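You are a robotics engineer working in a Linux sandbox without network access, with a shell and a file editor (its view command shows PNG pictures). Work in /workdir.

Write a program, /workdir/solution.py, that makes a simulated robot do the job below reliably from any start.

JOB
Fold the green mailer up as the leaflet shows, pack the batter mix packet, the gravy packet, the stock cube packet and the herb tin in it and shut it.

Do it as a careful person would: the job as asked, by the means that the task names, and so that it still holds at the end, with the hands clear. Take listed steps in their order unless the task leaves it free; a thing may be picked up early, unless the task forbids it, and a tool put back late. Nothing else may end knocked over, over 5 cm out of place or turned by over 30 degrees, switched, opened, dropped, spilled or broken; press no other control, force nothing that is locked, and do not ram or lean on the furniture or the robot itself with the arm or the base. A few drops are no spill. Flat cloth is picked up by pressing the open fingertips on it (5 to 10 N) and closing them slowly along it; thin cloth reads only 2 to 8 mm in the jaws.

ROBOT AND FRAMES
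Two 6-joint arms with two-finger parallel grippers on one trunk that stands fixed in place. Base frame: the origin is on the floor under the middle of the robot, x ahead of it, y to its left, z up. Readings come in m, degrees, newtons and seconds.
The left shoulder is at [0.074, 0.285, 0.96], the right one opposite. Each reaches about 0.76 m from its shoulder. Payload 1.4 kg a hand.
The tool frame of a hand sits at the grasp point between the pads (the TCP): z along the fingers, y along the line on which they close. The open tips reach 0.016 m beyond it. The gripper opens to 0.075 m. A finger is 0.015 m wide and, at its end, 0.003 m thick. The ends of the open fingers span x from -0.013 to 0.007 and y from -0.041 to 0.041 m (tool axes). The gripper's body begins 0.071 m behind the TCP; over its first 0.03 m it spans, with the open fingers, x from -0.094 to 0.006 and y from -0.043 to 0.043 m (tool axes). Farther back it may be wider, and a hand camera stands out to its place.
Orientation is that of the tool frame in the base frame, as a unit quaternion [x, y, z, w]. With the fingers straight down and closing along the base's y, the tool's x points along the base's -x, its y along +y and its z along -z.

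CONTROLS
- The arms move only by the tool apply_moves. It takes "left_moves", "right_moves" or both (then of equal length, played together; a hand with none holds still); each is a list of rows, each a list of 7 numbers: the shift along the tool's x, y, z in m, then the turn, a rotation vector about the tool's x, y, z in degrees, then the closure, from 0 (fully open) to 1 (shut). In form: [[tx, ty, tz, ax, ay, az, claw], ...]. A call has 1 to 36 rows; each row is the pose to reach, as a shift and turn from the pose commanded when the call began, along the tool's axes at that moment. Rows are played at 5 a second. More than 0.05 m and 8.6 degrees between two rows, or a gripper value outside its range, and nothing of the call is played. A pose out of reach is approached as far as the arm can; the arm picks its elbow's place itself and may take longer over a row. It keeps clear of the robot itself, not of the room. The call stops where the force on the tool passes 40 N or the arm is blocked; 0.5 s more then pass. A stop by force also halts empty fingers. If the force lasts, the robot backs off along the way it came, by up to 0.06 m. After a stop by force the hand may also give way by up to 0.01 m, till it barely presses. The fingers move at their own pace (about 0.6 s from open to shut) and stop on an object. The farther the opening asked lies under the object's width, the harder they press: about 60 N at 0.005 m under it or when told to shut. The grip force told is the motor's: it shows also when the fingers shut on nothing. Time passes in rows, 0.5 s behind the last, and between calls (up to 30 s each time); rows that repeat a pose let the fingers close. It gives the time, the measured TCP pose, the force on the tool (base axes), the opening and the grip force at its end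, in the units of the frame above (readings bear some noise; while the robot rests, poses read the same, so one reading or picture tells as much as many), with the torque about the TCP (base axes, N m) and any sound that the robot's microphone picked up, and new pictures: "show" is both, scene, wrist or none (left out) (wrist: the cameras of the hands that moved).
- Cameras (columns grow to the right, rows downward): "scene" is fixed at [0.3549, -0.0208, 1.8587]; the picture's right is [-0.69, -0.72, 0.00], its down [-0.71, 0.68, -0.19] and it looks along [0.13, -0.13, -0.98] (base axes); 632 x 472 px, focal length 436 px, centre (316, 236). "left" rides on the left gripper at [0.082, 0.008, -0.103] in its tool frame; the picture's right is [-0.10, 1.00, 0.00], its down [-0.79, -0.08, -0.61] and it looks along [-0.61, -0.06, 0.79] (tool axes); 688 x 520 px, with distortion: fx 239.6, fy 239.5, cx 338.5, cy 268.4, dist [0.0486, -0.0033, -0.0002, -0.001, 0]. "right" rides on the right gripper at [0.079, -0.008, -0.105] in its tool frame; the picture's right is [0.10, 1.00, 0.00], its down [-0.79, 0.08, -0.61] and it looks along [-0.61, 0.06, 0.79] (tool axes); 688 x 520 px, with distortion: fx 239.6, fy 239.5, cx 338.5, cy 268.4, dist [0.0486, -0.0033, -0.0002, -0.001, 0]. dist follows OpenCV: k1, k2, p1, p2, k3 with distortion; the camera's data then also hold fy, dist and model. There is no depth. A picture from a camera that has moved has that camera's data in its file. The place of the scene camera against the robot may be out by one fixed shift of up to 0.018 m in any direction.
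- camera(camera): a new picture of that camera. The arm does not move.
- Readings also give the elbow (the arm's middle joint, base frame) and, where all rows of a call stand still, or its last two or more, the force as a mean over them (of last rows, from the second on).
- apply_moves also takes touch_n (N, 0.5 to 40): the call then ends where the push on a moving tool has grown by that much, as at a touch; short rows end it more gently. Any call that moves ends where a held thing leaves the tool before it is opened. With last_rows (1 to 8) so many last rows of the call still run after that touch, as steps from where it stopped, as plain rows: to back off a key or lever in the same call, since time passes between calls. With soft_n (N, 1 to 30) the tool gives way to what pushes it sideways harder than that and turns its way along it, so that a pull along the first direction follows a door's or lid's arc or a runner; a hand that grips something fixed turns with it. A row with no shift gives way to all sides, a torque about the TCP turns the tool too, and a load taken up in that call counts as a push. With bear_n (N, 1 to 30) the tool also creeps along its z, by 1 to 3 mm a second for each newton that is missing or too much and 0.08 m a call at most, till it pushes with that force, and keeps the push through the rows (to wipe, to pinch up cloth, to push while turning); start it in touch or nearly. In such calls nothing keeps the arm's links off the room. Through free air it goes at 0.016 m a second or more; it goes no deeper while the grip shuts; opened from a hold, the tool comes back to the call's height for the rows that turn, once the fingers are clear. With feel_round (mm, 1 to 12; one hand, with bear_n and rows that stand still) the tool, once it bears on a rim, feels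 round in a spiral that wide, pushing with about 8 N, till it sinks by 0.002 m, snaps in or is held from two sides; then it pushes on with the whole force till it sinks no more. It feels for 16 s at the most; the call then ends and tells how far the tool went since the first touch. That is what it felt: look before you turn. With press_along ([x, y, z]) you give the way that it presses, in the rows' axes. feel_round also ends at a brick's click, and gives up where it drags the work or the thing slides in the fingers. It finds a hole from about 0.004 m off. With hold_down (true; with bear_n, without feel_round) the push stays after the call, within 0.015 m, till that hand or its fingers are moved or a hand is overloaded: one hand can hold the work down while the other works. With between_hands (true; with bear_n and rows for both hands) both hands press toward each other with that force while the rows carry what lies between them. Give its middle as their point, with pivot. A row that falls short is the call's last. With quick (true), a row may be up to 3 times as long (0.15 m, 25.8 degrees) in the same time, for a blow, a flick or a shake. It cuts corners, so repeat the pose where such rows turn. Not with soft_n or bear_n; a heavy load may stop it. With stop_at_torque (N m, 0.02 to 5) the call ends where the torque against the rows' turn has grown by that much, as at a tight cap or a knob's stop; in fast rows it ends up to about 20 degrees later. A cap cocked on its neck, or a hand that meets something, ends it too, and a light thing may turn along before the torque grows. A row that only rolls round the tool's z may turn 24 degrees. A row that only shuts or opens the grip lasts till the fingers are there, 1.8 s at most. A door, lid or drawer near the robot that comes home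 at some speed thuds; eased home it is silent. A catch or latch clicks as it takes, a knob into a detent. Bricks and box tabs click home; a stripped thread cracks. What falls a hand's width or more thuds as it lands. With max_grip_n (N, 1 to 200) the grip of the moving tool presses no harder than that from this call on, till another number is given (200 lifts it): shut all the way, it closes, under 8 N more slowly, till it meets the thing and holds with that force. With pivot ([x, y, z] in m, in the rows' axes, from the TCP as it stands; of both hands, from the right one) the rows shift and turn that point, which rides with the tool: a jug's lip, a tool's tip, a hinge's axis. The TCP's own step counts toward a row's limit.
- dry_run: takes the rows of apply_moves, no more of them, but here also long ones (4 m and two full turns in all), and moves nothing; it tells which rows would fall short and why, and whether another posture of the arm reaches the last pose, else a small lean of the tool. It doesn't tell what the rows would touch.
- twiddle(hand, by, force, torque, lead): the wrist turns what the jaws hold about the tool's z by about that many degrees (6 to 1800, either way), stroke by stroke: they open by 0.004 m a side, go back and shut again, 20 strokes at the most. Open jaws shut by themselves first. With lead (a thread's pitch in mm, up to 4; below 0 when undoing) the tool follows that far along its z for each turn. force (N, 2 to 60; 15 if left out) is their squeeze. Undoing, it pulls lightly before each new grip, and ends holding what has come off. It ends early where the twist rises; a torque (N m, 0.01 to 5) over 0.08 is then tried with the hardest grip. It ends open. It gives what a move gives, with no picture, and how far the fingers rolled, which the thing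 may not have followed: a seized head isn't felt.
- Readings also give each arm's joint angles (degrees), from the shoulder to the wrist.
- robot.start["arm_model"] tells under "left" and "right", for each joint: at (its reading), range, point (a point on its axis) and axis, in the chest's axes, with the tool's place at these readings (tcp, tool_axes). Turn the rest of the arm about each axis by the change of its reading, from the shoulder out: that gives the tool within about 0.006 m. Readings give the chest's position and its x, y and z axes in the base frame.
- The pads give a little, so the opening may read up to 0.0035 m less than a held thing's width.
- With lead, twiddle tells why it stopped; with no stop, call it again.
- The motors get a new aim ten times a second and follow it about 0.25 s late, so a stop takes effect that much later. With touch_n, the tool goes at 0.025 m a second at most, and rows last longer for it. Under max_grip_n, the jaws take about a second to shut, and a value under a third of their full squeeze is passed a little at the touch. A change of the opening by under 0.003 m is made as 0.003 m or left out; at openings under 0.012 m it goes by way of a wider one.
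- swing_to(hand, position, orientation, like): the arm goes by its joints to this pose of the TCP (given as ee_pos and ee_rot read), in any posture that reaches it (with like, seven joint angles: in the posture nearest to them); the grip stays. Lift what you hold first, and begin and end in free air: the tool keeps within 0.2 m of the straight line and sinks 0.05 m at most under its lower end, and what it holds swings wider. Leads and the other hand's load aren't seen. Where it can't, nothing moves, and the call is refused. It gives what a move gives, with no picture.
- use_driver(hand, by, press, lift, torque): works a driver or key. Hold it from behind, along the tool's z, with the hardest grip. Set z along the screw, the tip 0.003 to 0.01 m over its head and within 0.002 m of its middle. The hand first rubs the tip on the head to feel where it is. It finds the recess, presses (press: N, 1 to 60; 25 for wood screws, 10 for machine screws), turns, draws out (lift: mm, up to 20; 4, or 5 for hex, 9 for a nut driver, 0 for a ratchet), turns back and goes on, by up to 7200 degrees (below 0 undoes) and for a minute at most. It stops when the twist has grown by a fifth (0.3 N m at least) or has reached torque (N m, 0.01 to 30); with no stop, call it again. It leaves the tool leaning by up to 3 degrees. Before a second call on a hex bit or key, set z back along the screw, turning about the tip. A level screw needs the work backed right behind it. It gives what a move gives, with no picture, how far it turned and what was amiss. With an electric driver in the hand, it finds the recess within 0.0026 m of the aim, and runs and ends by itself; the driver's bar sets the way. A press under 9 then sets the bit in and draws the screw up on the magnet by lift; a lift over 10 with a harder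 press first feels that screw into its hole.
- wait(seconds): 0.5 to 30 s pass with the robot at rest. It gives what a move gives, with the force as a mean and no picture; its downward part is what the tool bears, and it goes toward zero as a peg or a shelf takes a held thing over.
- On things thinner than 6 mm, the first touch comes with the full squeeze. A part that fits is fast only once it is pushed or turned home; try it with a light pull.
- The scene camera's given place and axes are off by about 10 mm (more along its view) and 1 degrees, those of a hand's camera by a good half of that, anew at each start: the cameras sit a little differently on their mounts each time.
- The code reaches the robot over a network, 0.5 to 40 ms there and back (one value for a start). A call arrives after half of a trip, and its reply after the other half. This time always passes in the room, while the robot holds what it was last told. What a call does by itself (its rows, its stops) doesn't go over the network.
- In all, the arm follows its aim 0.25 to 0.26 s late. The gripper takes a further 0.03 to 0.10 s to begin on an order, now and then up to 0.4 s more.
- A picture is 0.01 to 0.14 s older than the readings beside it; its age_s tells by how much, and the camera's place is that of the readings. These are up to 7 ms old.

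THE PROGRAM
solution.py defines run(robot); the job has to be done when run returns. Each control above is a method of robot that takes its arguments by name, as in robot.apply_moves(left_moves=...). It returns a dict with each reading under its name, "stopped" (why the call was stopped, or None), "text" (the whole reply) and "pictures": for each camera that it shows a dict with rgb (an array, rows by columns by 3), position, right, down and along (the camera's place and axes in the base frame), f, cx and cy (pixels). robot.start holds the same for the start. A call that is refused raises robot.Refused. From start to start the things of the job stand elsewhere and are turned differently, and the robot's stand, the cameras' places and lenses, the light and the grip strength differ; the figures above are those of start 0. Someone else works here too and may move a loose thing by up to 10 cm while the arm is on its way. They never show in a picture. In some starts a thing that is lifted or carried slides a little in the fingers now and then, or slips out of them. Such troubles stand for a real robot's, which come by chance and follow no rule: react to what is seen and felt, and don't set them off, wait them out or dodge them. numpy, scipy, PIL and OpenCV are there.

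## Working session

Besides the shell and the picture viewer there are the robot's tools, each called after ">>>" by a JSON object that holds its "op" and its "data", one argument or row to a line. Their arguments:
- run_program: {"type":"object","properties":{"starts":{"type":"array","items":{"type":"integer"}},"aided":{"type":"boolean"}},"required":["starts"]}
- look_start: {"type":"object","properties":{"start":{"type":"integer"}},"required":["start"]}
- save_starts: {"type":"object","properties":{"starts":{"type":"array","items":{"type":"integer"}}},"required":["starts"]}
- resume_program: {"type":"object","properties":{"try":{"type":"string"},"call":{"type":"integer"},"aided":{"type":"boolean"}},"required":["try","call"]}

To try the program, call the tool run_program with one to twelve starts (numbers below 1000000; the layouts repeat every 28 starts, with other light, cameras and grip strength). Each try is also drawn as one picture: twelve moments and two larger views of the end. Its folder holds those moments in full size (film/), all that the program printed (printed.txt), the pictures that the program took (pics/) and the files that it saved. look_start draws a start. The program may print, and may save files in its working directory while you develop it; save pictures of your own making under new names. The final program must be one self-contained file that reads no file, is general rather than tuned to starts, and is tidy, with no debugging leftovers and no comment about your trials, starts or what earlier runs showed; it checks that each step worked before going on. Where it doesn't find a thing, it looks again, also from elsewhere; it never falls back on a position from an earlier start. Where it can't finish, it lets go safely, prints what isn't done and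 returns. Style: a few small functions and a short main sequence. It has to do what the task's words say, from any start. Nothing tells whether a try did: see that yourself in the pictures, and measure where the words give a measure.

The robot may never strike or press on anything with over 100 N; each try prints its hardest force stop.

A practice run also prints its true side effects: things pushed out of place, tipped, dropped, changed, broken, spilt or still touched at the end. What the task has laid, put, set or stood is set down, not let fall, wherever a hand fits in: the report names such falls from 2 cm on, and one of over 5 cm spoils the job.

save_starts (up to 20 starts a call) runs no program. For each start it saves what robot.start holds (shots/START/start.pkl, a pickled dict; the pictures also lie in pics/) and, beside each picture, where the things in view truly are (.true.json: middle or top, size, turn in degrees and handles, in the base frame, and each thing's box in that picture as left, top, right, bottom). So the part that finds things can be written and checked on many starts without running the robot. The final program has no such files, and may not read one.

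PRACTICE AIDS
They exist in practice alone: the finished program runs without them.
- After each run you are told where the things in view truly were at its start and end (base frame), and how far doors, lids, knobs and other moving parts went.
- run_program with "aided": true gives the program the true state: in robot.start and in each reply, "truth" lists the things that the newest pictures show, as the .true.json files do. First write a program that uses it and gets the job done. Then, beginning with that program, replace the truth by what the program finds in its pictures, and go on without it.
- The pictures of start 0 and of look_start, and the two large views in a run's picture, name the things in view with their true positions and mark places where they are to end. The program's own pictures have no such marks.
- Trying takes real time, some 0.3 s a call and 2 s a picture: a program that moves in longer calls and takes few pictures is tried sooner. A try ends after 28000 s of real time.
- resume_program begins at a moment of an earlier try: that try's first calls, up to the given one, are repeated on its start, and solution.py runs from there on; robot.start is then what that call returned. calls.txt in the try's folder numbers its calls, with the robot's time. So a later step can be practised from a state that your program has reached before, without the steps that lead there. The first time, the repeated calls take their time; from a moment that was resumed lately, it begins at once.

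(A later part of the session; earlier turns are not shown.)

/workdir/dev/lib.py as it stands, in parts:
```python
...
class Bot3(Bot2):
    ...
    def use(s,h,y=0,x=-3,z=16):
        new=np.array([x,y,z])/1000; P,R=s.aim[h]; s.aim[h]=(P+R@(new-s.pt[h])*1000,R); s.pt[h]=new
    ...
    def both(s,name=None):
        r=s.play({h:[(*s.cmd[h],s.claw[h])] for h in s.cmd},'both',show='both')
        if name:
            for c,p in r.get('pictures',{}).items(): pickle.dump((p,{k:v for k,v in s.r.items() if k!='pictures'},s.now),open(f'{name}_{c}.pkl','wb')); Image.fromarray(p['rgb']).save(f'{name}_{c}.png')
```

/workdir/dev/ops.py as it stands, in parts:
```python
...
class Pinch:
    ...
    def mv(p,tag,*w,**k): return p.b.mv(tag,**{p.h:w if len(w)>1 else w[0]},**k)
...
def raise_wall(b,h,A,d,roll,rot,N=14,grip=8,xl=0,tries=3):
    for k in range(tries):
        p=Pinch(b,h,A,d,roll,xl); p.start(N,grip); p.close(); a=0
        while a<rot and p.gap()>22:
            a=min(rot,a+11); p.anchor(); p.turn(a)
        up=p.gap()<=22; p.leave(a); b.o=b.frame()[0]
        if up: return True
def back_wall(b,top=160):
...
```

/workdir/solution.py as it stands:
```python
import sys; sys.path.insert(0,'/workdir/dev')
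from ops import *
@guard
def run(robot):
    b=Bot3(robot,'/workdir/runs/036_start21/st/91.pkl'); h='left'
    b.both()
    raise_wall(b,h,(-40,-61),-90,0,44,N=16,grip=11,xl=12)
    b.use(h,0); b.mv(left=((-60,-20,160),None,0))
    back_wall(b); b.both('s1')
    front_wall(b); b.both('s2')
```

```bash
cd /workdir; cat dev/ops.py; cat dev/boxm.py; cat dev/plan.py; cat dev/mock.py; cat dev/kin.py
```

```text
from lib import *
def hd(a): return np.array([cosd(a),sind(a),0])
class Pinch:
    def __init__(p,b,h,A,d,roll,xl=0):
        p.b,p.h,p.d=b,h,d; p.s=1 if abs((roll+90-d+180)%360-180)<1 else -1
        p.ax=np.cross(hd(d),[0,0,1]); p.R0=rv(hd(d)*xl)@lean(roll); p.A=np.array([*A,2.0])
    def R(p,a): return rv(p.ax*a)@p.R0
    def mv(p,tag,*w,**k): return p.b.mv(tag,**{p.h:w if len(w)>1 else w[0]},**k)
    def gap(p): return p.b.r[p.h+'_finger_gap']*1000
    def start(p,N=14,grip=8):
        b,h,A=p.b,p.h,p.A; b.use(h,-p.s*37.5)
        if np.linalg.norm(b.aim[h][0][:2]-A[:2])>30 or Rot.from_matrix(b.aim[h][1].T@p.R0).magnitude()>0.9: b.jump(h,A+[0,0,90],p.R(-3))
        p.mv('over',A+[0,0,22],p.R(-3),0); p.mv('low',A+[0,0,10],None,None,step=6); b.settle(h,n=2)
        p.mv('down',A+[0,0,1],None,None,step=3)
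        b.use(h,-p.s*20); p.mv('press',None,None,None,(0,0,-N),fstep=3)
        p.N,p.grip=N,grip
    def close(p):
        b,h=p.b,p.h
        b.play({h:[(*b.cmd[h],1)]*6},'close',max_grip_n=p.grip); p.anchor()
        p.mv('lat',None,None,None,-hd(p.d)*p.grip*.35-[0,0,p.N],hold=0)
    def squeeze(p):
        b,h=p.b,p.h; W=[]
        for g in np.linspace(65,5,13):
            W.append((p.A+hd(p.d)*g/2+[0,0,1],p.R(0),1-(g-5)/75))
        b.use(h,0); p.mv('squeeze',W,max_grip_n=p.grip,hold=3)
    def anchor(p):
        b,h=p.b,p.h; b.pt[h]=np.array([-3,-p.s*p.gap()/2,16])/1000; b.aim[h]=(p.A,b.aim[h][1])
    def turn(p,a): p.mv(f'rot{a}',None,p.R(a),1,turn=3)
    def leave(p,a=0):
        b,h=p.b,p.h; b.play({h:[(*b.cmd[h],0)]*3},'open')
        p.mv('unload',None,None,None,(0,0,0),fstep=5,hold=0)
        p.mv('up',b.aim[h][0]+[0,0,30]+hd(p.d)*10,p.R(a*.6),None,hold=0); p.mv('up',b.aim[h][0]+[0,0,50],p.R(0),None)

def pinch(b,h,A,d,roll,rot,N=14,grip=8,xl=0):
    p=Pinch(b,h,A,d,roll,xl); p.start(N,grip); p.close()
    for a in (rot/2,rot): p.turn(a)
    p.leave(rot); b.o=b.frame()[0]
def reframe(b,o=None,yaw=None):
    o0,M0=b.o,b.M
    b.o=b.frame()[0] if o is None else np.array([*o,.74]); b.M=b.frame()[1] if yaw is None else rz(yaw)
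    for h,(P,R) in b.aim.items(): b.aim[h]=(b.M.T@(o0+M0@P/1000-b.o)*1000,b.M.T@M0@R); b.F[h]=b.M.T@M0@b.F[h]
def goto(b,h,P,R,claw=None,tag='goto'):
    if np.linalg.norm(b.aim[h][0]-P)>150 or Rot.from_matrix(b.aim[h][1].T@R).magnitude()>0.9: b.jump(h,P,R)
    b.mv(tag,**{h:(P,R,claw)},hold=1 if claw in(None,b.claw[h]) else 3)
def hold(b,h,P,R,N=16):
    b.use(h,0); P=np.array([*P,3.]); goto(b,h,P+[0,0,100],R,1)
    b.mv('over',**{h:(P+[0,0,12],None,None)}); b.mv('hold',step=4,fstep=4,**{h:[(P,None,None),(P,None,None,(0,0,-N))]})
def release(b,h,d=(0,0,90)):
    b.mv('release',fstep=6,**{h:[(None,None,None,(0,0,0)),(b.aim[h][0]+[0,0,12],None,None),(b.aim[h][0]+d,None,None)]})
def guard(f):
    def run(robot):
        try: f(robot)
        except Exception as e:
            import traceback; log('EXC',repr(e),[(x.name,x.lineno) for x in traceback.extract_tb(e.__traceback__)][1:4])
    return run
def raise_wall(b,h,A,d,roll,rot,N=14,grip=8,xl=0,tries=3):
    for k in range(tries):
        p=Pinch(b,h,A,d,roll,xl); p.start(N,grip); p.close(); a=0
        while a<rot and p.gap()>22:
            a=min(rot,a+11); p.anchor(); p.turn(a)
        up=p.gap()<=22; p.leave(a); b.o=b.frame()[0]
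        if up: return True
def back_wall(b,top=160):
    h='left'; R=lean(130,40,64); b.use(h,37.5*np.sign((R.T@[0,0,-1])[1]))
    goto(b,h,(-165,170,100),R,0)
    hold(b,'right',(70,-25),lean(200,150,33),N=17)
    b.mv(left=((-165,170,20),None,None)); b.mv('down',step=5,track=2,left=((-160,175,4),None,None))
    b.mv('under',step=6,track=3,left=((-108,212,4),None,None))
    def arc(a):
        az=np.interp(a,[10,50],[40,15]); return ((-105,66.5+145*cosd(a),3+145*sind(a)),lean(90+az,az,64),None)
    b.mv('arc',step=10,track=3,left=[arc(a) for a in np.arange(4,73,4)])
    b.mv('back',step=15,left=[arc(a) for a in(55,40,25,18)])
    b.mv('out',left=(b.aim[h][0]+[-80,-20,20],None,None)); b.use(h,0)
    def arc(a,X=-78):
        az=np.interp(a,[20,60,120],[25,10,0]); return ((X,66.5+120*cosd(a),3+120*sind(a)),lean(90+az,az,np.interp(a,[90,150],[58,45])),1)
    b.mv('pre',left=arc(14,-185),hold=3); b.mv('in',step=12,track=3,left=arc(14))
    for a0,a1 in((20,65),(70,118)): b.mv(f'arc{a1}',step=12,track=3,left=[arc(a) for a in np.linspace(a0,a1,10)])
    b.mv('back',step=20,left=[arc(a) for a in range(110,45,-10)])
    release(b,'right',(20,0,70)); hold(b,'right',(158,-25),lean(100,170,30),N=18)
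    for a0,a1 in((55,90),(95,125),(130,top)): b.mv(f'arc{a1}',step=12,track=3,left=[arc(a) for a in np.linspace(a0,a1,8)])
    b.mv('back',step=20,left=[arc(a) for a in range(top-10,65,-10)])
    b.mv('out',left=(b.aim[h][0]+[-110,0,20],lean(115,25,50),None))
    release(b,'right'); b.o=b.frame()[0]
def front_wall(b,top=168):
    h='left'; b.use(h,0)
    def arc(a,r=52): return ((-30,-66.5-r*cosd(a),3+r*sind(a)),lean(0,90,np.interp(a,[60,130],[0,15])),1)
    b.mv(left=((-190,-60,150),lean(60),1)); b.mv(left=((-30,-128,100),lean(0),1))
    hold(b,'right',(70,25),lean(185,155,32))
    b.mv('down',left=((-30,-128,22),None,None)); 
    for a0,a1 in((25,70),(80,120),(130,top)): b.mv(f'arc{a1}',step=7,track=3,left=[arc(a) for a in np.linspace(a0,a1,6)])
    b.mv('back',step=15,left=[arc(a,r) for a,r in((150,52),(130,52),(110,54),(90,58),(70,62))]); b.mv('up',left=(b.aim[h][0]+[0,0,50],None,None))
import numpy as np, cv2
from kin import *
def mirror(P): return [(-x,y) for x,y in P[::-1]]
def sym(P): return P+mirror(P)
EAR=[(105,69),(162,69),(166,73),(166,113.5),(141,126),(105,128.5)]
WING=[(96.5,133),(112,139),(125,149),(140,167),(152.3,188),(152.3,234),(96.5,254)]
# name: parent, hinge point, direction from hinge into the panel, outline
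PAN={'base':(None,None,None,sym([(108,-66.5),(108,66.5)])),
 'F':('base',(0,-66.5),(0,-1),sym([(0,-120.5),(7.4,-123.6),(10.5,-131),(105,-131),(105,-66.5)])),
 'B':('base',(0,66.5),(0,1),sym([(105,66.5),(105,131)])),
 'Lid':('B',(0,131),(0,1),sym([(96.5,131),(96.5,260.7)])),
 'Tuck':('Lid',(0,260.7),(0,1),sym([(92,260.7),(92,299),(89,309),(82,316),(72,319)]))}
for s,n in((1,'R'),(-1,'L')):
    m=lambda P:[(s*x,y) for x,y in (P if s>0 else P[::-1])]
    PAN[n+'Fe']=('F',(s*105,0),(s,0),m([(x,-y) for x,y in EAR[::-1]]))
    PAN[n+'Be']=('B',(s*105,0),(s,0),m(EAR))
    PAN[n+'W']=('Lid',(s*96.5,0),(s,0),m(WING))
    PAN[n+'O']=('base',(s*108,0),(s,0),m([(108,-67.3),(173.3,-67.3),(173.3,67.3),(108,67.3)]))
    PAN[n+'T']=(n+'O',(s*173.3,0),(s,0),m([(173.3,-63),(180,-63),(180,63),(173.3,63)]))
    PAN[n+'I']=(n+'T',(s*180,0),(s,0),m([(180,-63),(243,-60),(243,60),(180,63)]))
def place(ang):
    "panel -> (R,t): flat coordinates (z=0 at mid-plane) to mailer frame"
    T={}
    for n,(par,h,d,_) in PAN.items():
        if par is None: T[n]=(np.eye(3),np.array([0,0,1.5])); continue
        R0,t0=T[par]; h=np.array([*h,0.]); Rh=rv(np.cross([*d,0],[0,0,1])*ang.get(n,0)); T[n]=(R0@Rh,t0+R0@(h-Rh@h))
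    return T
def poly_dist(P,xy):
    P=np.array(P,float); A=P; Bq=np.roll(P,-1,0); d=Bq-A; w=xy[:,None]-A[None]
    t=np.clip((w*d).sum(-1)/((d*d).sum(-1)+1e-9),0,1); e=np.linalg.norm(w-t[...,None]*d,axis=-1).min(1)
    ins=(((A[:,1]>xy[:,None,1])!=(Bq[:,1]>xy[:,None,1]))&(xy[:,None,0]<A[:,0]+d[:,0]*w[...,1]/(d[:,1]+1e-12))).sum(1)%2==1
    return np.where(ins,0,e)
def card_dist(pts,rad,ang):
    out={}
    for n,(R,t) in place(ang).items():
        L=(pts-t)@R; out[n]=np.hypot(poly_dist(PAN[n][3],L[:,:2]),L[:,2])-1.5-rad
    return out
def cloud(g):
    "gripper spheres in the tool frame (mm): points, radii, part (0 finger, 1 rest)"
    P=[]
    for z in np.arange(16,-72,-4.):
        x0=np.interp(z,[-71,-54,-16,16],[-70,-58,-30,-8]); x1=np.interp(z,[-54,-16,16],[6,5,2]); th=np.interp(z,[-54,-16,16],[21,6,1.5])
        for x in np.linspace(x0,x1,int((x1-x0)/6)+2):
            for s in(1,-1): P+=[(x,s*g/2,z,0,0),(x,s*(g/2+th),z,0,0)]
    for z in(-71,-81,-91,-101):
        for x in np.linspace(-94,6,18):
            for y in np.linspace(-43,43,15):
                if z==-71 or abs(y)==43 or x in(-94,6): P.append((x,y,z,0,1))
    for z in np.arange(-110,-200,-15): P.append((-44,0,z,36,1))
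    P+=[(82,0,-110,25,1),(55,0,-105,15,1),(30,0,-100,15,1),(-44,0,-205,48,1)]
    P=np.array(P,float); return P[:,:3],P[:,3],P[:,4]
CL={}
def clearance(tip,R,ang,g=0,pt=(-3,0,16),skip=12):
    "smallest distances (finger beyond skip mm from the tip, rest) with the panel's name"
    if g not in CL: CL[g]=cloud(g)
    P,r,part=CL[g]; W=np.array(tip)+(P-pt)@R.T; D=card_dist(W,r,ang); D['table']=W[:,2]-r; res=[]
    for m in((part==0)&(P[:,2]<16-skip),part==1):
        k=min(D,key=lambda n:D[n][m].min()); res.append((k,int(round(D[k][m].min()))))
    return res
import os,sys; os.makedirs('/tmp/mock',exist_ok=True); os.chdir('/tmp/mock'); sys.path.insert(0,'/workdir/dev')
from lib import *
from boxm import clearance
POSES=((.355,.12),(.36,.163),(.355,.25),(.415,.12),(.415,.25))
def Q(h,P,R,o=(0.36,0.163),yaw=-90,y=0,N=0,m=5,pc=0.012):
    M=rz(yaw); R=M@R; pt=TIP+[0,y/1000,0]; q,e=ik(h,np.array([*o,.74])+M@np.array(P)/1000-R@pt,R)
    p,RR,ps,ax=fk(h,q,True); qc=q+np.degrees(np.cross(ax,p+RR@pt-ps)@[0,0,-N]/KP)
    return q if e<1e-3 and all(np.all(x>LO+m) and np.all(x<HI-m) and clear(h,x)>pc for x in(q,qc)) else None
def ok(h,P,R,**k): return ''.join('-' if Q(h,P,R,o=o,**k) is None else 'x' for o in POSES)
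"""offline kinematic check of solution.py: python3 dev/mock.py START"""
import sys,os,pickle,json,runpy,numpy as np
sys.path.insert(0,'/workdir/dev')
from kin import *
class Mock:
    class Refused(Exception): pass
    def __init__(s,st):
        s.start=pickle.load(open(f'/workdir/shots/{st}/start.pkl','rb'))
        s.truth=json.load(open(f'/workdir/shots/{st}/pics/000_scene.true.json'))['things']; s.start['truth']=s.truth
        if len(sys.argv)>2:
            s.start.update(pickle.load(open(sys.argv[2],'rb'))); s.truth=s.start['truth']
        s.q={h:q6(s.start,h) for h in('left','right')}; s.P={h:fk(h,s.q[h]) for h in s.q}; s.c={h:0 for h in s.q}; s.t=0; s.n=0
    def reply(s):
        r=dict(s.start); r['clock']=s.t
        for h in s.q:
            p,R=fk(h,s.q[h]); r[h+'_ee_pos']=list(p); r[h+'_ee_rot']=list(Rot.from_matrix(R).as_quat()); r[h+'_joint angles']=list(np.insert(s.q[h],2,0)); r[h+'_finger_gap']=0.075*(1-s.c[h])
        return r
    def apply_moves(s,**kw):
        s.n+=1
        for h in s.q:
            rows=kw.get(h+'_moves')
            if rows is None: continue
            assert 1<=len(rows)<=36
            p0,R0=s.P[h]; worst=0
            for row in rows:
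                p,R=p0+R0@np.array(row[:3]),R0@rv(row[3:6])
                if np.linalg.norm(p-s.P[h][0])>0.05*(3 if kw.get('quick') else 1) or Rot.from_matrix(R.T@s.P[h][1]).magnitude()>np.radians(8.6*(3 if kw.get('quick') else 1)): print('ROW TOO LONG',s.n,h)
                assert 0<=row[6]<=1
                s.q[h],e=ik(h,p,R,s.q[h]); s.P[h]=(p,R); s.c[h]=row[6]
                if e>worst: worst=e; wq=s.q[h]
            if worst>0.001: print('short',s.n,h,round(worst,4),wq.round())
        s.t+=0.5+0.2*len(rows or kw.get('left_moves')); return s.reply()
    def swing_to(s,hand,position,orientation,like=None):
        s.n+=1; s.P[hand]=(np.array(position),Rot.from_quat(orientation).as_matrix()); s.q[hand],e=ik(hand,*s.P[hand],None if like is None else np.delete(like,2))
        if e>0.001: print('swing short',s.n,hand,round(e,4),s.q[hand].round())
        return s.reply()
    def wait(s,seconds): s.n+=1; return s.reply()
    def camera(s,camera): s.n+=1; return {'pictures':{camera:s.start['pictures'][camera]},'truth':s.truth}
os.makedirs('/tmp/mock',exist_ok=True); os.chdir('/tmp/mock')
if os.path.exists('log.txt'): os.remove('log.txt')
m=Mock(int(sys.argv[1])); runpy.run_path('/workdir/solution.py')['run'](m); print('mock done',m.n,'calls',round(m.t),'s')
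import numpy as np
from scipy.spatial.transform import Rotation as Rot
np.set_printoptions(precision=4,suppress=True,linewidth=200)
def rv(v): return Rot.from_rotvec(np.radians(v)).as_matrix()
def rx(a): return rv([a,0,0])
def ry(a): return rv([0,a,0])
def rz(a): return rv([0,0,a])
DOWN=np.diag([-1.,1,-1])
LO=np.array([-148,-88,2,-88,2,-118.]); HI=np.array([173,118,175,88,178,118.])
Q0=np.array([0,0,90,90,90,0.])
def chain(hand):
    s=1 if hand=='left' else -1
    P=np.array([[.06,.3*s,-.0409],[.08,.3*s,0],[.08,.3*s,.264],[.325,.3*s,.324],[.3645,.3*s,.25],[.325,.3*s,.2147]])+[0,0,.96]
    A=np.array([[0,0,-s],[0,1,0],[0,1,0],[0,1,0],[s,0,0],[0,0,s]],float)
    return P,A,np.array([.281,.3*s,.0837+.96])
def rod(a,t):
    K=np.array([[0,-a[2],a[1]],[a[2],0,-a[0]],[-a[1],a[0],0]]); return np.eye(3)+np.sin(t)*K+(1-np.cos(t))*K@K
def fk(hand,q,full=False):
    P,A,tcp=chain(hand); R=np.eye(3); t=np.zeros(3); ps=[];ax=[]
    for i in range(6):
        ps.append(R@P[i]+t); ax.append(R@A[i])
        Ri=rod(A[i],np.radians(q[i]-Q0[i])); t=t+R@(P[i]-Ri@P[i]); R=R@Ri
    p=R@tcp+t
    if full: return p,R@DOWN,np.array(ps),np.array(ax)
    return p,R@DOWN
def jac(hand,q):
    p,R,ps,ax=fk(hand,q,True)
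    return np.r_[np.cross(ax,p-ps).T,ax.T]
def ik(hand,p,R,q=None):
    s=1 if hand=='left' else -1
    if q is None:
        az=np.degrees(np.arctan2(p[1]-.3*s,p[0]-.06)); q=np.array([-s*az,40,90,40,90,0.])
    q=np.array(q,float)
    for it in range(60):
        pp,RR,ps,ax=fk(hand,q,True)
        e=np.r_[p-pp,0.2*Rot.from_matrix(R@RR.T).as_rotvec()]
        if np.linalg.norm(e)<1e-5: break
        J=np.r_[np.cross(ax,pp-ps).T,0.2*ax.T]
        d=np.degrees(J.T@np.linalg.solve(J@J.T+1e-4*np.eye(6),e)); d*=min(1,20/np.abs(d).max())
        q=np.clip(q+d,LO,HI)
    return q,np.linalg.norm(e)
def q6(r,h): return np.delete(np.array(r[h+'_joint angles']),2)
def grav(h,q):
    p,R,ps,ax=fk(h,q,True)
    ms=[(1.2,(ps[1]+ps[2])/2,2),(1.0,(ps[2]+ps[3])/2,3),(0.45,ps[4],4),(0.4,ps[5],5),(0.6,p+R@[-0.04,0,-0.11],6)]
    return np.array([sum(m*9.81*np.cross(c-ps[i],[0,0,-1])@ax[i] for m,c,l in ms if l>i) for i in range(6)])
```

```bash
cd /workdir; python3 dev/mock.py 21 runs/036_start21/st/r91.pkl; grep -n '!\|EXC' /tmp/mock/log.txt | head -30; cat dev/sh2.sh; ls runs/039_start21; cat dev/mont.py
```

```text
R=$(ls -d /workdir/runs/* | tail -1); echo $R; grep -v ' jump \| over \| low \| settle \| unload \| lat ' $R/log.txt | sed -E 's/ [A-Za-z]+=-?[01](\.[0-9])?\b( |$)/ /g; s/ [A-Za-z]+=-?[01](\.[0-9])?\b( |$)/ /g; s/ [A-Za-z]+=-?[01](\.[0-9])?\b( |$)/ /g; s/ r\([-0-9 ]*\) F/ F/g' | cut -c1-260 | tail -n ${1:-200}
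calls.txt
film
film.png
log.txt
pics
printed.txt
s1_left.pkl
s1_left.png
s1_right.pkl
s1_right.png
s1_scene.pkl
s1_scene.png
s2_left.pkl
s2_left.png
s2_right.pkl
s2_right.png
s2_scene.pkl
s2_scene.png
s3_left.pkl
s3_left.png
s3_right.pkl
s3_right.png
s3_scene.pkl
s3_scene.png
solution.py
st
import sys
from PIL import Image
out,cols,sc=sys.argv[1],int(sys.argv[2]),float(sys.argv[3]); ims=[]
for f in sys.argv[4:]:
    crop=None; rot=False
    if f.endswith('^'): rot=True; f=f[:-1]
    if '@' in f: f,c=f.split('@'); crop=tuple(map(int,c.split(',')))
    im=Image.open(f).convert('RGB')
    if crop: im=im.crop(crop)
    if rot: im=im.rotate(180)
    ims.append(im.resize((int(im.width*sc),int(im.height*sc)),Image.LANCZOS))
w,h=max(i.width for i in ims),max(i.height for i in ims)
W=Image.new('RGB',(w*cols,h*((len(ims)+cols-1)//cols)))
for k,i in enumerate(ims): W.paste(i,(w*(k%cols),h*(k//cols)))
W.save('/workdir/view/'+out+'.png')Traceback (most recent call last):
  File "/workdir/dev/mock.py", line 41, in <module>
    m=Mock(int(sys.argv[1])); runpy.run_path('/workdir/solution.py')['run'](m); print('mock done',m.n,'calls',round(m.t),'s')
  File "/workdir/dev/mock.py", line 11, in __init__
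    s.start.update(pickle.load(open(sys.argv[2],'rb'))); s.truth=s.start['truth']
                               ~~~~^^^^^^^^^^^^^^^^^^
FileNotFoundError: [Errno 2] No such file or directory: 'runs/036_start21/st/r91.pkl'
grep: /tmp/mock/log.txt: No such file or directory
```

View /workdir/start0/pics/000_scene.png

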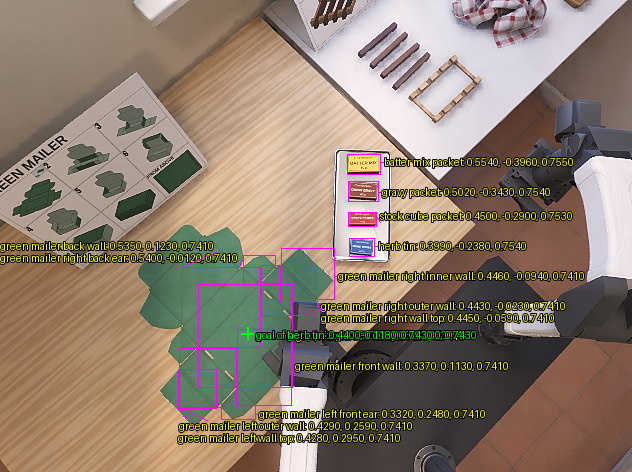

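```bash
cd /workdir; ls runs/036_start21/st | tail -5; ls runs/039_start21/st | head -3; python3 dev/mock.py 21 /workdir/runs/036_start21/st/r91.pkl; grep -n '!\|EXC' /tmp/mock/log.txt | head -30; dev/sh2.sh 60; python3 dev/mont.py a 3 0.8 runs/039_start21/s{1,2,3}_scene.png runs/039_start21/s{1,2,3}_left.png^
```

```text
r87.pkl
r88.pkl
r89.pkl
r90.pkl
r91.pkl
100.pkl
101.pkl
102.pkl
mock done 97 calls 123 s
47:   GAP! 2
49:   GAP! 11
52:   PLATFORM! left [ -30. -128.   80.] 0.007
53:   PLATFORM! left [ -30. -128.   61.] 0.0
54:   PLATFORM cmd! left [ -30. -128.   61.]
55:   PLATFORM! left [ -30. -128.   42.] -0.001
56:   PLATFORM cmd! left [ -30. -128.   42.]
57:   PLATFORM! left [ -30. -128.   22.] -0.001
58:   PLATFORM cmd! left [ -30. -128.   22.]
59:   PLATFORM! left [ -30. -128.   22.] -0.001
60:   PLATFORM cmd! left [ -30. -128.   22.]
62:   PLATFORM! left [ -30. -123.   23.] 0.004
63:   PLATFORM! left [ -30. -118.   24.] 0.009
64:   GAP! 10
66:   GAP! 6
67:   GAP! 6
68:   GAP! 10
69:   GAP! 1
70:   GAP! -1
72:   GAP! -1
/workdir/runs/039_start21
#92  | l(-60 -20.1 159.3) e(0 0 -1) F(0 -2 0) g75 | M(-1 -0 2 y0 t0) F=19.2 LW=22.4 LI=62.5  
#93 both | l(-61 -21.4 159.1) e(-1 -1 -1) F(0 -2 -1) g75 | r(554 -59.0 218.5) e(-6 1 -2) F(-1 -3 -2) g75 | M(-1 -0 2 y0 t0) F=19.2 LW=22.4 LI=62.5  
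#95 goto | l(-169 164.9 101.4) e(-4 -5 1) F(2 -2 0) g75 | M(-1 -0 2 y0 t0) LW=22.4 LI=62.5  
#97 goto | r(44 -0.8 107.2) e(4 -6 4) F(2 -1 0) g0 | M(-1 -0 2 y0 t0) F=19.2 LW=22.4 LI=62.5 RI=21.8  
#99 hold | r(39 -1.6 4.3) e(-1 -7 1) F(3 -2 23) g0 | M(-1 -0 1 y0 t0) F=19.2 LW=22.4 RI=21.8  
#100  | l(-170 168.2 15.0) e(-5 -2 -5) F(0 -1 1) g75 | M(-1 -0 1 y0 t0) F=19.2 LW=22.4 LI=62.5 RI=21.8  
#103 down | l(-162 176.5 4.1) e(-2 1 0) F(-1 -2 2) g75 | M(-1 -0 1 y0 t0) F=19.2 LW=22.4 RI=21.8  
#107 under | l(-111 211.4 3.2) e(-3 -1 -1) F(0 -1 2) g75 | M(-1 -0 1 y0 t0) F=19.2 LW=25.1  
#109 arc12 | l(-107 208.6 28.2) e(-2 0 -5) F(-1 2 -3) g75 | M(-1 -0 1 y0 t0) F=19.2 B=8 Lid=3.2 LW=35  
#112 arc30 | l(-107 191.4 73.3) e(-2 -1 -2) F(-1 0 -4) g75 | M(-1 -0 1 y0 t0) F=19.2 B=26.4 Lid=7.1 LW=37.1  
#115 arc50 | l(-106 163.4 119.9) e(-1 4 6) F(0 -1 -1) g75 | M(-1 1 1 y0 t0) F=19.2 B=47.1 Lid=7.8 LW=35.3  
#118 arc68 | l(-104 122.8 139.4) e(1 2 2) F(-4 4 -3) g75 | M(-1 1 1 y0 t0) F=19.2 B=64.2 Lid=8.3 LW=34.6  
#119 back | l(-104 202.8 44.2) e(1 -2 -4) F(-1 0 0) g75 | M(-1 1 1 y0 t0) F=19.2 B=24.7 LW=23.6  
#120 out | l(-187 183.1 62.7) e(-2 -1 -5) F(1 -1 0) g75 | M(-1 1 1 y0 t0) F=19.2 B=24.7 LW=23.6 RI=21.8  
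#121 release | r(40 2.8 88.9) e(0 -2 -4) F(0 -1 -2) g0 | M(-1 1 2 y0 t0) F=19.2 B=24.6 LW=23.6 RI=21.8  
#122 both | l(-187 182.2 62.6) e(-2 -2 -5) F(1 -2 1) g75 | r(41 2.1 88.5) e(1 -3 -4) F(0 -1 -1) g0 | M(-1 1 2 y0 t0) F=19.2 B=24.6 LW=23.6 RI=21.8  
#124 goto | r(162 -18.3 95.5) e(2 7 -8) F(0 1 0) g0 | M(-1 1 2 y0 t0) LW=23.6 LI=62.5 RI=21.8  
#126 hold | r(166 -27.3 0.2) e(6 -2 -3) F(2 1 24) g0 | M(-2 1 2 y0 t0) F=19.2 LW=23.5 LI=62.5 RI=21.8  
#127 pre | l(-183 181.9 29.2) e(2 -1 -3) F(1 -1 0) g48 | M(-2 1 2 y0 t0) LW=23.5 LI=62.5 RI=21.8  
#131 in | l(-82 184.8 30.6) e(-4 2 -1) F(-3 3 -1) g0 | M(-1 2 12 y0 t5) B=22.3 LW=38 RFe=3.6 RBe=3.5 RO=5 RI=21.8  
#134 arc45 | l(-77 151.1 88.8) e(1 0 1) F(0 1 -1) g0 | M(1 2 30 y0 t11) B=37.9 LW=35.5 RFe=2 RO=4.5 RT=6.9 RI=21.8  
#137 arc75 | l(-82 101.5 122.4) e(-4 4 4) F(-4 5 1) g0 | M(-2 -18 43 y6 t16) B=49.4 LW=24.4 RO=5 RT=10.6 RI=21.8  
#140 arc105 | l(-78 32.4 117.7) e(0 -3 -1) F(-3 3 -2) g0 | M(-8 -44 29 y14 t11) B=77.6 LW=23.5 RFe=2.5 RBe=-4.9 RO=4.8 RT=6.1 RI=21.8  
#143 arc135 | l(-76 -18.1 89.9) e(2 0 2) F(-1 2 -1) g0 | M(-11 -46 2 y15 t0) B=108.3 Lid=3.7 LW=23.5 RI=21.8  
#145 arc155 | l(-79 -38.1 55.5) e(-1 4 2) F(-1 0 2) g0 | M(-11 -46 2 y15 t0) B=134.6 LW=23.5 RI=21.8  
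#146 both | l(-79 -37.7 55.1) e(-1 5 1) F(0 3 3) g0 | r(160 -30.5 0.1) e(0 -5 -3) F(0 0 20) g0 | M(-11 -46 2 y15 t0) B=134.6 LW=23.5 RI=21.8  
#147 back | l(-80 115.0 108.3) e(-2 -2 -3) F(1 -2 0) g0 | M(-11 -46 2 y15 t0) B=66.9 LW=23.5 RI=21.8  
#148 out | l(-187 114.3 129.1) e(1 -3 -3) F(0 1 -1) g0 | M(-11 -46 2 y15 t0) LW=23.5 RI=21.8  
#149 both | l(-187 114.3 129.3) e(1 -3 -2) F(1 0 -1) g0 | r(160 -30.5 0.1) e(0 -5 -3) F(1 1 20) g0 | M(-11 -46 2 y15 t0) LW=23.5 RI=21.8  
```

View /workdir/view/a.png

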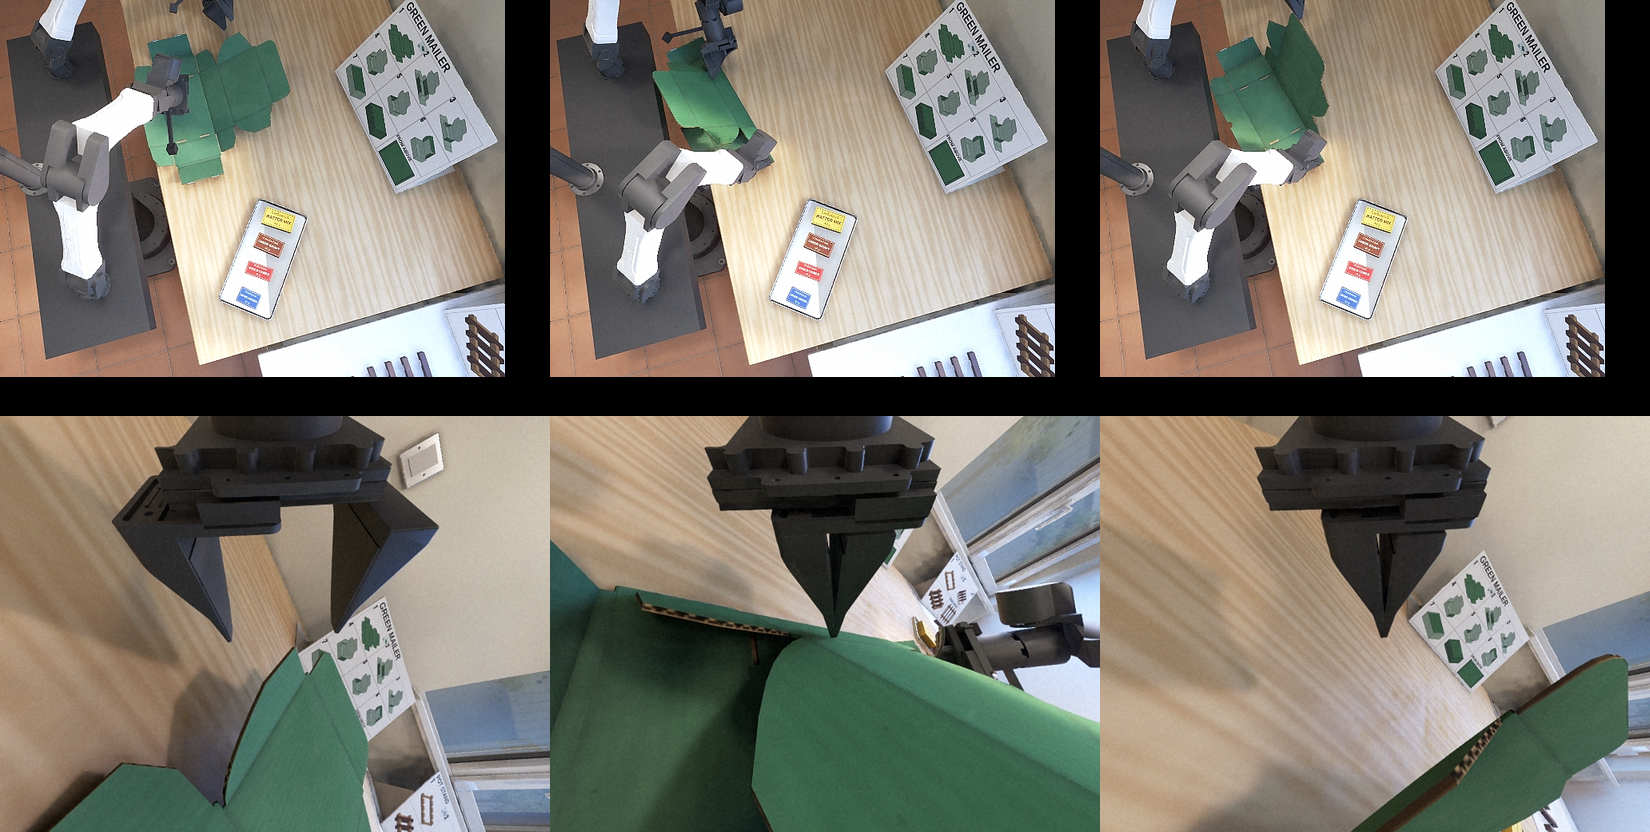

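```bash
cd /workdir; sed -n 40,76p /tmp/mock/log.txt | cut -c1-150; cat dev/col.py
```

```text
#162 back | l(-75 109.8 109.6) e(3 2 -6) r(-1 -1 0) F(0 2 1) g0 | M(0 0 2 y0 t0) F=19.2 RFe=0.2 LO=0.2 LT=1.2 RT=-0.6 LI=62.5  
#163 out | l(-193 110.6 144.2) e(-5 3 8) r(1 1 1) F(0 2 1) g0 | M(0 0 2 y0 t0) F=19.2 RFe=0.2 LO=0.2 LT=1.2 RT=-0.6 LI=62.5  
#164 release | r(156 -22.3 103.0) e(-2 3 10) r(1 1 0) F(-1 -2 -1) g0 | M(0 0 2 y0 t0) F=19.2 RFe=0.2 LO=0.2 LT=1.2 RT=-0.6 LI=62.5  
#165 both | l(-193 110.6 144.2) e(-5 3 8) r(1 1 1) F(0 2 1) g0 | r(156 -22.3 103.0) e(-2 3 10) r(1 1 0) F(-1 -2 -1) g0 | M(0 0 2 y0 t0) F=19.2 RFe=0.2
#166  | l(-191 -58.8 151.8) e(-1 1 2) r(1 1 -1) F(0 2 1) g0 | M(0 0 2 y0 t0) F=19.2 RFe=0.2 LO=0.2 LT=1.2 RT=-0.6 LI=62.5  
#167  | l(-32 -129.0 95.3) e(-2 -1 -5) r(0 1 -1) F(0 2 1) g0 | M(0 0 2 y0 t0) F=19.2 RFe=0.2 LO=0.2 LT=1.2 RT=-0.6 LI=62.5  
#168 jump | r(70 25.0 103.0) e(0 0 0) r(0 0 0) F(-1 -2 -1) g0 | M(0 0 2 y0 t0) F=19.2 RFe=0.2 LO=0.2 LT=1.2 RT=-0.6 LI=62.5  
   GAP! 2
#169 goto | r(70 25.0 103.0) e(0 0 0) r(0 0 0) F(-1 -2 -1) g0 | M(0 0 2 y0 t0) F=19.2 RFe=0.2 LO=0.2 LT=1.2 RT=-0.6 LI=62.5  
   GAP! 11
#170 over | r(75 21.0 1.5) e(5 -4 -13) r(-1 -1 0) F(-1 -2 -1) g0 | M(0 0 2 y0 t0) F=19.2 RFe=0.2 LO=0.2 LT=1.2 RT=-0.6 LI=62.5  
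#171 hold | r(152 -42.4 -77.5) e(82 -67 -80) r(-14 -16 -1) F(-1 -2 -1) g0 | M(0 0 2 y0 t0) F=19.2 RFe=0.2 LO=0.2 LT=1.2 RT=-0.6 LI=62.5  
   PLATFORM! left [ -30. -128.   80.] 0.007
   PLATFORM! left [ -30. -128.   61.] 0.0
   PLATFORM cmd! left [ -30. -128.   61.]
   PLATFORM! left [ -30. -128.   42.] -0.001
   PLATFORM cmd! left [ -30. -128.   42.]
   PLATFORM! left [ -30. -128.   22.] -0.001
   PLATFORM cmd! left [ -30. -128.   22.]
   PLATFORM! left [ -30. -128.   22.] -0.001
   PLATFORM cmd! left [ -30. -128.   22.]
#172 down | l(-34 -130.6 17.8) e(-4 -3 -4) r(0 1 -1) F(0 2 1) g0 | M(0 0 2 y0 t0) F=19.2 RFe=0.2 LO=0.2 LT=1.2 RT=-0.6 LI=62.5  
   PLATFORM! left [ -30. -123.   23.] 0.004
   PLATFORM! left [ -30. -118.   24.] 0.009
   GAP! 10
#177 arc70 | l(-28 -80.9 51.8) e(2 3 0) r(1 -1 0) F(0 2 1) g0 | M(0 0 2 y0 t0) F=19.2 RFe=0.2 LO=0.2 LT=1.2 RT=-0.6 LI=62.5  
   GAP! 6
   GAP! 6
   GAP! 10
   GAP! 1
   GAP! -1
#182 arc120 | l(-31 -41.4 47.1) e(-1 -1 -1) r(0 0 0) F(0 2 1) g0 | M(0 0 2 y0 t0) F=19.2 RFe=0.2 LO=0.2 LT=1.2 RT=-0.6 LI=62.5  
   GAP! -1
#185 arc168 | l(-28 -14.7 14.1) e(2 1 0) r(0 0 0) F(0 2 1) g0 | M(0 0 2 y0 t0) F=19.2 RFe=0.2 LO=0.2 LT=1.2 RT=-0.6 LI=62.5  
#186 back | l(-27 -89.6 65.2) e(3 -2 4) r(0 -1 0) F(0 2 1) g0 | M(0 0 2 y0 t0) F=19.2 RFe=0.2 LO=0.2 LT=1.2 RT=-0.6 LI=62.5  
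#187 up | l(-26 -88.0 116.9) e(4 0 6) r(0 -1 0) F(0 2 1) g0 | M(0 0 2 y0 t0) F=19.2 RFe=0.2 LO=0.2 LT=1.2 RT=-0.6 LI=62.5  
#188 both | l(-26 -88.0 116.9) e(4 0 6) r(0 -1 0) F(0 2 1) g0 | r(152 -42.4 -77.5) e(82 -67 -80) r(-14 -16 -1) F(-1 -2 -1) g0 | M(0 0 2 y0 t0) F=19.2 
import pickle
from kin import *
CAP,XC=pickle.load(open('/workdir/dev/caps.pkl','rb'))
def frames(h,q):
    P,A,tcp=chain(h); R=np.eye(3); t=np.zeros(3); out=[]
    for i in range(6):
        Ri=rod(A[i],np.radians(q[i]-Q0[i])); t=t+R@(P[i]-Ri@P[i]); R=R@Ri; out.append((R,R@P[i]+t))
    out[5]=(R@DOWN,R@tcp+t); return out
def segs(h,q,c):
    Fr=frames(h,q); A=[];B=[];r=[]
    for k,(l,_,_,_,f) in enumerate(CAP):
        a,b,rr=XC[7*k:7*k+3],XC[7*k+3:7*k+6],XC[7*k+6]; R,t=Fr[l]
        for s in ((1,-1) if f else (1 if h=='left' else -1,)):
            m=np.array([1,s,1]); o=np.array([0,f*s*0.0375*(1-c),0]); A.append(t+R@(a*m+o)); B.append(t+R@(b*m+o)); r.append(rr)
    return np.array(A),np.array(B),np.array(r)
def segdist(a,b,c,d):
    u=(b-a)[:,None]; v=(d-c)[None]; w=a[:,None]-c[None]
    A=(u*u).sum(-1)+1e-12;Bq=(u*v).sum(-1);C=(v*v).sum(-1)+1e-12;Dq=(u*w).sum(-1);E=(v*w).sum(-1)
    s=np.clip((Bq*E-C*Dq)/(A*C-Bq*Bq+1e-14),0,1); t=np.clip((Bq*s+E)/C,0,1); s=np.clip((Bq*t-Dq)/A,0,1)
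    return np.linalg.norm(w+s[...,None]*u-t[...,None]*v,axis=-1)
def gap(ql,qr,cl=1,cr=1):
    a,b,r=segs('left',ql,cl); c,d,r2=segs('right',qr,cr); return (segdist(a,b,c,d)-r[:,None]-r2).min()
```

```bash
cd /workdir; cat > solution.py <<'E'
import sys; sys.path.insert(0,'/workdir/dev')
from ops import *
@guard
def run(robot):
    b=Bot3(robot,'/workdir/runs/036_start21/st/91.pkl'); h='left'
    b.both()
    raise_wall(b,h,(-40,-61),-90,0,44,N=16,grip=11,xl=12)
    b.use(h,0); b.mv(left=((-60,-20,160),None,0)); b.both('s0')
    back_wall(b); b.both('s1')
E
python3 dev/mock.py 21 /workdir/runs/036_start21/st/r91.pkl; grep -n '!\|EXC' /tmp/mock/log.txt | head -30
```

```text
mock done 75 calls 93 s
```

>>> {"op": "resume_program", "data": {
  "try": "036_start21",
  "call": 91,
  "aided": true
}}

```text
start 21: the program ran to its end; ended at 299 s after 93 calls; force stops 0; side effects: none; picture: runs/040_start21/film.png
truly, at the start (base frame, m): green mailer middle [0.414, 0.092, 0.741], turned -101.0 degrees; batter mix packet middle [0.533, -0.244, 0.755], turned -33.0 degrees; green mailer inside top [0.418, 0.091, 0.743], turned -101.0 degrees; gravy packet middle [0.489, -0.304, 0.754], turned -38.0 degrees; stock cube packet middle [0.445, -0.363, 0.753], turned -34.0 degrees; herb tin middle [0.401, -0.423, 0.754], turned -39.0 degrees; green mailer right front ear middle [0.291, -0.021, 0.741], turned to -0.0 degrees (shut 90.0, open 0.0); green mailer front wall middle [0.317, 0.112, 0.741], turned to 0.0 degrees (shut 90.0, open 0.0); green mailer right outer wall middle [0.386, -0.046, 0.741], turned to 0.0 degrees (shut 90.0, open 0.0); green mailer right wall top middle [0.378, -0.081, 0.741], turned to 0.0 degrees (shut 90.0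, open 0.0); green mailer right inner wall middle [0.371, -0.116, 0.741], turned to 0.0 degrees (shut 90.0, open 0.0); green mailer right back ear middle [0.483, -0.06, 0.741], turned to 0.0 degrees (shut 90.0, open 0.0); small steel tray middle [0.469, -0.331, 0.746], turned -36.0 degrees; green mailer left front ear middle [0.345, 0.243, 0.741], turned to -0.0 degrees (shut 90.0, open 0.0); green mailer back wall middle [0.511, 0.072, 0.741], turned to -0.0 degrees (shut 90.0, open 0.0); green mailer left outer wall middle [0.442, 0.23, 0.741], turned to 0.0 degrees (shut 90.0, open 0.0)
truly, at the end (base frame, m): green mailer middle [0.356, 0.154, 0.742], turned -90.0 degrees; batter mix packet middle [0.533, -0.244, 0.755], turned -33.0 degrees; green mailer inside top [0.36, 0.154, 0.743], turned -90.0 degrees; gravy packet middle [0.489, -0.304, 0.754], turned -38.0 degrees; stock cube packet middle [0.445, -0.363, 0.753], turned -34.0 degrees; herb tin middle [0.401, -0.423, 0.754], turned -39.0 degrees; green mailer left lid wing middle [0.422, 0.274, 0.871], turned to 22.5 degrees (shut 90.0, open 0.0); green mailer right inner wall middle [0.357, -0.055, 0.754], turned to 21.8 degrees (shut 90.0, open 0.0); green mailer right wall top middle [0.357, -0.022, 0.742], turned to 0.4 degrees (shut 90.0, open 0.0); green mailer right front ear middle [0.266, 0.019, 0.762], turned to 0.2 degrees (shut 90.0, open 0.0); green mailer right outer wall middle [0.357, 0.013, 0.741], turned to -0.0 degrees (shut 90.0, open 0.0); green mailer right lid wing middle [0.433, 0.033, 0.871], turned to -1.3 degrees (shut 90.0, open 0.0); green mailer right back ear middle [0.43, 0.02, 0.772], turned to -1.2 degrees (shut 90.0, open 0.0); green mailer left back ear middle [0.429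, 0.29, 0.772], turned to -1.2 degrees (shut 90.0, open 0.0); green mailer left inner wall middle [0.355, 0.349, 0.77], turned to 62.3 degrees (shut 90.0, open 0.0); green mailer left wall top middle [0.355, 0.331, 0.742], turned to 1.2 degrees (shut 90.0, open 0.0)
truly, parts that move: green mailer right front ear turns from 90 (shut) to 0 (open) degrees: -0 at the start, -0 to 0.2 on the way, 0.2 at the end; green mailer front wall turns from 90 (shut) to 0 (open) degrees: 0 at the start, 0 to 108.4 on the way, 40 at the end; green mailer right outer wall turns from 90 (shut) to 0 (open) degrees: 0 at the start, 0 to 1.4 on the way, -0 at the end; green mailer right wall top turns from 90 (shut) to 0 (open) degrees: 0 at the start, -0.6 to 0.4 on the way, 0.4 at the end; green mailer right inner wall turns from 90 (shut) to 0 (open) degrees: 0 at the start, 0 to 21.8 on the way, 21.8 at the end; green mailer right back ear turns from 90 (shut) to 0 (open) degrees: 0 at the start, -10.7 to 0.3 on the way, -1.2 at the end; green mailer left front ear turns from 90 (shut) to 0 (open) degrees: -0 at the start, -1.4 to -0 on the way, -1.4 at the end; green mailer back wall turns from 90 (shut) to 0 (open) degrees: -0 at the start, -0 to 120.2 on the way, 78.2 at the end
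```

```bash
cd /workdir; dev/sh2.sh 80
```

```text
/workdir/runs/040_start21
#92 both | l(-40 -70.1 84.1) e(0 1 2) F(0 1 0) g75 | r(554 -59.0 218.5) e(-6 1 -2) F(-1 -2 -1) g75 | M(-1 -0 2 y0 t0) F=19.2 LI=62.5  
#97 down | l(-39 -60.5 6.9) e(1 0 4) F(-1 -3 11) g75 | M(-1 -0 2 y0 t0) F=19.2 LI=62.5  
#98 press | l(-41 -79.6 4.2) e(-1 -1 2) F(-1 -5 29) g74 | M(-1 -0 2 y0 t0) F=19.2 LI=62.5  
#99 close | l(-42 -75.7 4.1) e(-2 3 2) F(-1 -4 24) g66 | M(-1 -0 2 y0 t0) F=19.2 LI=62.5  
#101 rot11 | l(-39 -59.2 7.3) e(1 2 5) F(0 -8 25) g64 | M(-1 -0 1 y0 t0) F=36.4 LI=62.5  
#102 rot22 | l(-39 -58.1 8.2) e(1 3 6) F(0 -6 24) g62 | M(-1 -0 1 y0 t0) F=48.3 LI=62.5  
#103 rot33 | l(-38 -58.8 8.5) e(2 2 6) F(1 -5 22) g59 | M(-1 1 1 y0 t0) F=59.8 LI=62.5  
#104 rot44 | l(-38 -60.5 9.1) e(2 0 7) F(0 -4 22) g56 | M(-1 1 1 y0 t0) F=69.5 LI=62.5  
#105 open | l(-38 -65.0 14.5) e(2 -4 13) F(0 -3 23) g73 | M(-1 1 2 y0 t0) F=32.7 LI=62.5  
#107 up | l(-41 -74.6 34.0) e(-1 -4 2) F(-1 1 0) g75 | M(-2 -0 2 y0 t0) F=32.7 LI=62.5  
#108 up | l(-40 -69.0 81.9) e(0 2 0) F(0 2 0) g75 | M(-2 -0 2 y0 t0) F=32.7 LI=62.5  
#113 down | l(-40 -59.3 6.9) e(0 2 4) F(0 -3 12) g75 | M(0 0 2 y0 t0) F=32.7 LI=62.5  
#114 press | l(-41 -79.2 4.0) e(-1 -1 2) F(-1 -5 28) g74 | M(0 0 2 y0 t0) F=32.7 LI=62.5  
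#115 close | l(-41 -73.5 4.3) e(-1 5 2) F(0 -6 26) g62 | M(0 -1 2 y0 t0) F=32.7 LI=62.5  
#117 rot11 | l(-38 -50.2 5.9) e(2 11 4) F(0 -5 21) g41 | M(0 -1 1 y0 t0) F=66.5 LI=62.5  
#118 rot22 | l(-37 -44.2 3.2) e(3 17 1) F(1 -4 19) g7 | M(0 -1 1 y0 t0) F=108.4 LI=62.5  
#119 open | l(-38 -74.3 15.6) e(2 -13 14) F(1 -5 30) g73 | M(-0 1 2 y0 t0) F=52 LI=62.5  
#121 up | l(-40 -73.0 33.7) e(0 -2 2) F(1 2 0) g75 | M(-0 1 2 y0 t0) F=52 LI=62.5  
#122 up | l(-39 -68.4 81.4) e(1 3 -1) F(0 2 0) g75 | M(-0 1 2 y0 t0) F=52 LI=62.5  
#123  | l(-61 -21.1 158.6) e(-1 -1 -1) F(0 -2 0) g75 | M(0 0 2 y0 t0) F=52 LW=22.4 LI=62.5  
#124 both | l(-61 -22.7 158.2) e(-1 -3 -2) F(1 -2 -1) g75 | r(556 -60.0 218.6) e(-4 0 -1) F(-1 -2 -1) g75 | M(0 0 2 y0 t0) F=52 LW=22.4 LI=62.5  
#126 goto | l(-169 165.6 101.5) e(-4 -4 1) F(1 -2 0) g75 | M(0 0 2 y0 t0) F=52 LW=22.4 LI=62.5  
#128 goto | r(65 -26.5 114.7) e(-5 -1 12) F(0 -1 0) g0 | M(0 0 2 y0 t0) F=52 LW=22.4 LI=62.5 RI=21.8  
#130 hold | r(73 -33.9 0.8) e(3 -9 -2) F(1 -5 23) g0 | M(0 0 1 y0 t0) F=52 LW=22.4 LI=62.5 RI=21.8  
#131  | l(-171 170.2 15.4) e(-6 0 -5) F(1 0 1) g75 | M(0 0 1 y0 t0) F=52 LW=22.4 LI=62.5 RI=21.8  
#134 down | l(-160 177.6 4.2) e(0 3 0) F(1 -1 1) g75 | M(0 0 1 y0 t0) F=52 LW=22.4 RI=21.8  
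#138 under | l(-111 211.2 2.9) e(-3 -1 -1) F(0 -2 1) g75 | M(0 0 1 y0 t0) F=52 LW=24.5 RI=21.8  
#150 arc | l(-104 110.8 143.6) e(1 0 3) F(-4 3 -2) g75 | M(1 3 2 y-1 t0) F=52 B=69.7 Lid=7.8 LW=38.2 RI=21.8  
#151 back | l(-105 202.8 47.9) e(0 -2 0) F(0 1 2) g75 | M(1 3 1 y-1 t0) F=52 LW=23.6 RI=21.8  
#152 out | l(-185 184.2 65.8) e(0 0 -2) F(3 -2 1) g75 | M(1 3 1 y-1 t0) F=52 B=27.4 LW=23.6 LI=62.5 RI=21.8  
#153 pre | l(-184 182.5 31.6) e(1 0 0) F(1 -2 2) g48 | M(1 3 1 y-1 t0) F=52 B=27.4 LW=23.6 LI=62.5 RI=21.8  
#157 in | l(-82 187.1 31.3) e(-4 4 -1) F(-3 3 -1) g0 | M(3 7 1 y-3 t0) F=51.9 B=25.4 LW=47.3 RI=21.8  
#161 arc65 | l(-79 122.9 111.8) e(-1 6 0) F(-2 3 -3) g0 | M(4 10 3 y-5 t1) F=51.9 B=74.3 Lid=4.2 LW=28.7 RI=21.8  
#165 arc118 | l(-72 24.7 124.9) e(6 15 16) F(-3 8 7) g0 | M(3 8 1 y-3 t0) F=51.8 B=120.2 Lid=-5.7 LW=25.1  
#166 back | l(-80 144.5 95.1) e(-2 1 0) F(0 0 0) g0 | M(3 8 1 y-3 t0) F=51.8 B=69.4 Lid=2.2 LW=25.4 RI=21.8  
#167 release | r(88 -23.0 74.6) e(-2 2 2) F(-1 0 0) g0 | M(6 2 2 y-1 t0) F=51.8 B=65.8 LW=25.6 RI=21.8  
#169 goto | r(164 -28.4 87.6) e(6 -3 -15) F(0 0 -1) g0 | M(7 1 1 y-1 t0) B=65.5 LW=25.6 RI=21.8  
#171 hold | r(163 -28.1 0.3) e(5 -3 -3) F(1 1 24) g0 | M(7 1 2 y-1 t0) B=65.3 LW=25.7 RI=21.8  
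#174 arc90 | l(-76 66.0 123.0) e(2 -1 0) F(-1 3 -1) g0 | M(7 1 4 y-1 t1) B=96 LW=25.2 RI=21.8  
#177 arc125 | l(-78 -3.6 103.3) e(0 -1 2) F(-1 2 0) g0 | M(6 -2 2 y0 t0) Lid=3.8 LW=25.2 RI=21.8  
#180 arc160 | l(-74 -46.1 49.2) e(4 0 5) F(-4 2 8) g0 | M(6 -2 2 y0 t0) Lid=36.2 LW=22.5 RBe=-10.7 RI=21.8  
#181 back | l(-80 104.6 113.3) e(-2 -3 -2) F(1 -3 0) g0 | M(6 -2 2 y0 t0) B=78.2 Lid=15.8 LW=22.5 RI=21.8  
#182 out | l(-192 108.0 129.0) e(-4 0 -7) F(0 0 -1) g0 | M(6 -2 2 y0 t0) F=40 LW=22.5 LI=62.3 RI=21.8  
#183 release | r(159 -24.0 91.9) e(1 1 -1) F(0 0 0) g0 | M(6 -2 2 y0 t0) LW=22.5 LI=62.3 RI=21.8  
#184 both | l(-198 109.8 129.0) e(-10 2 -7) F(0 0 -1) g0 | r(154 -23.4 91.6) e(-4 2 -1) F(-1 0 -1) g0 | M(0 0 2 y0 t0) LW=22.5 LI=62.3 RI=21.8  
```

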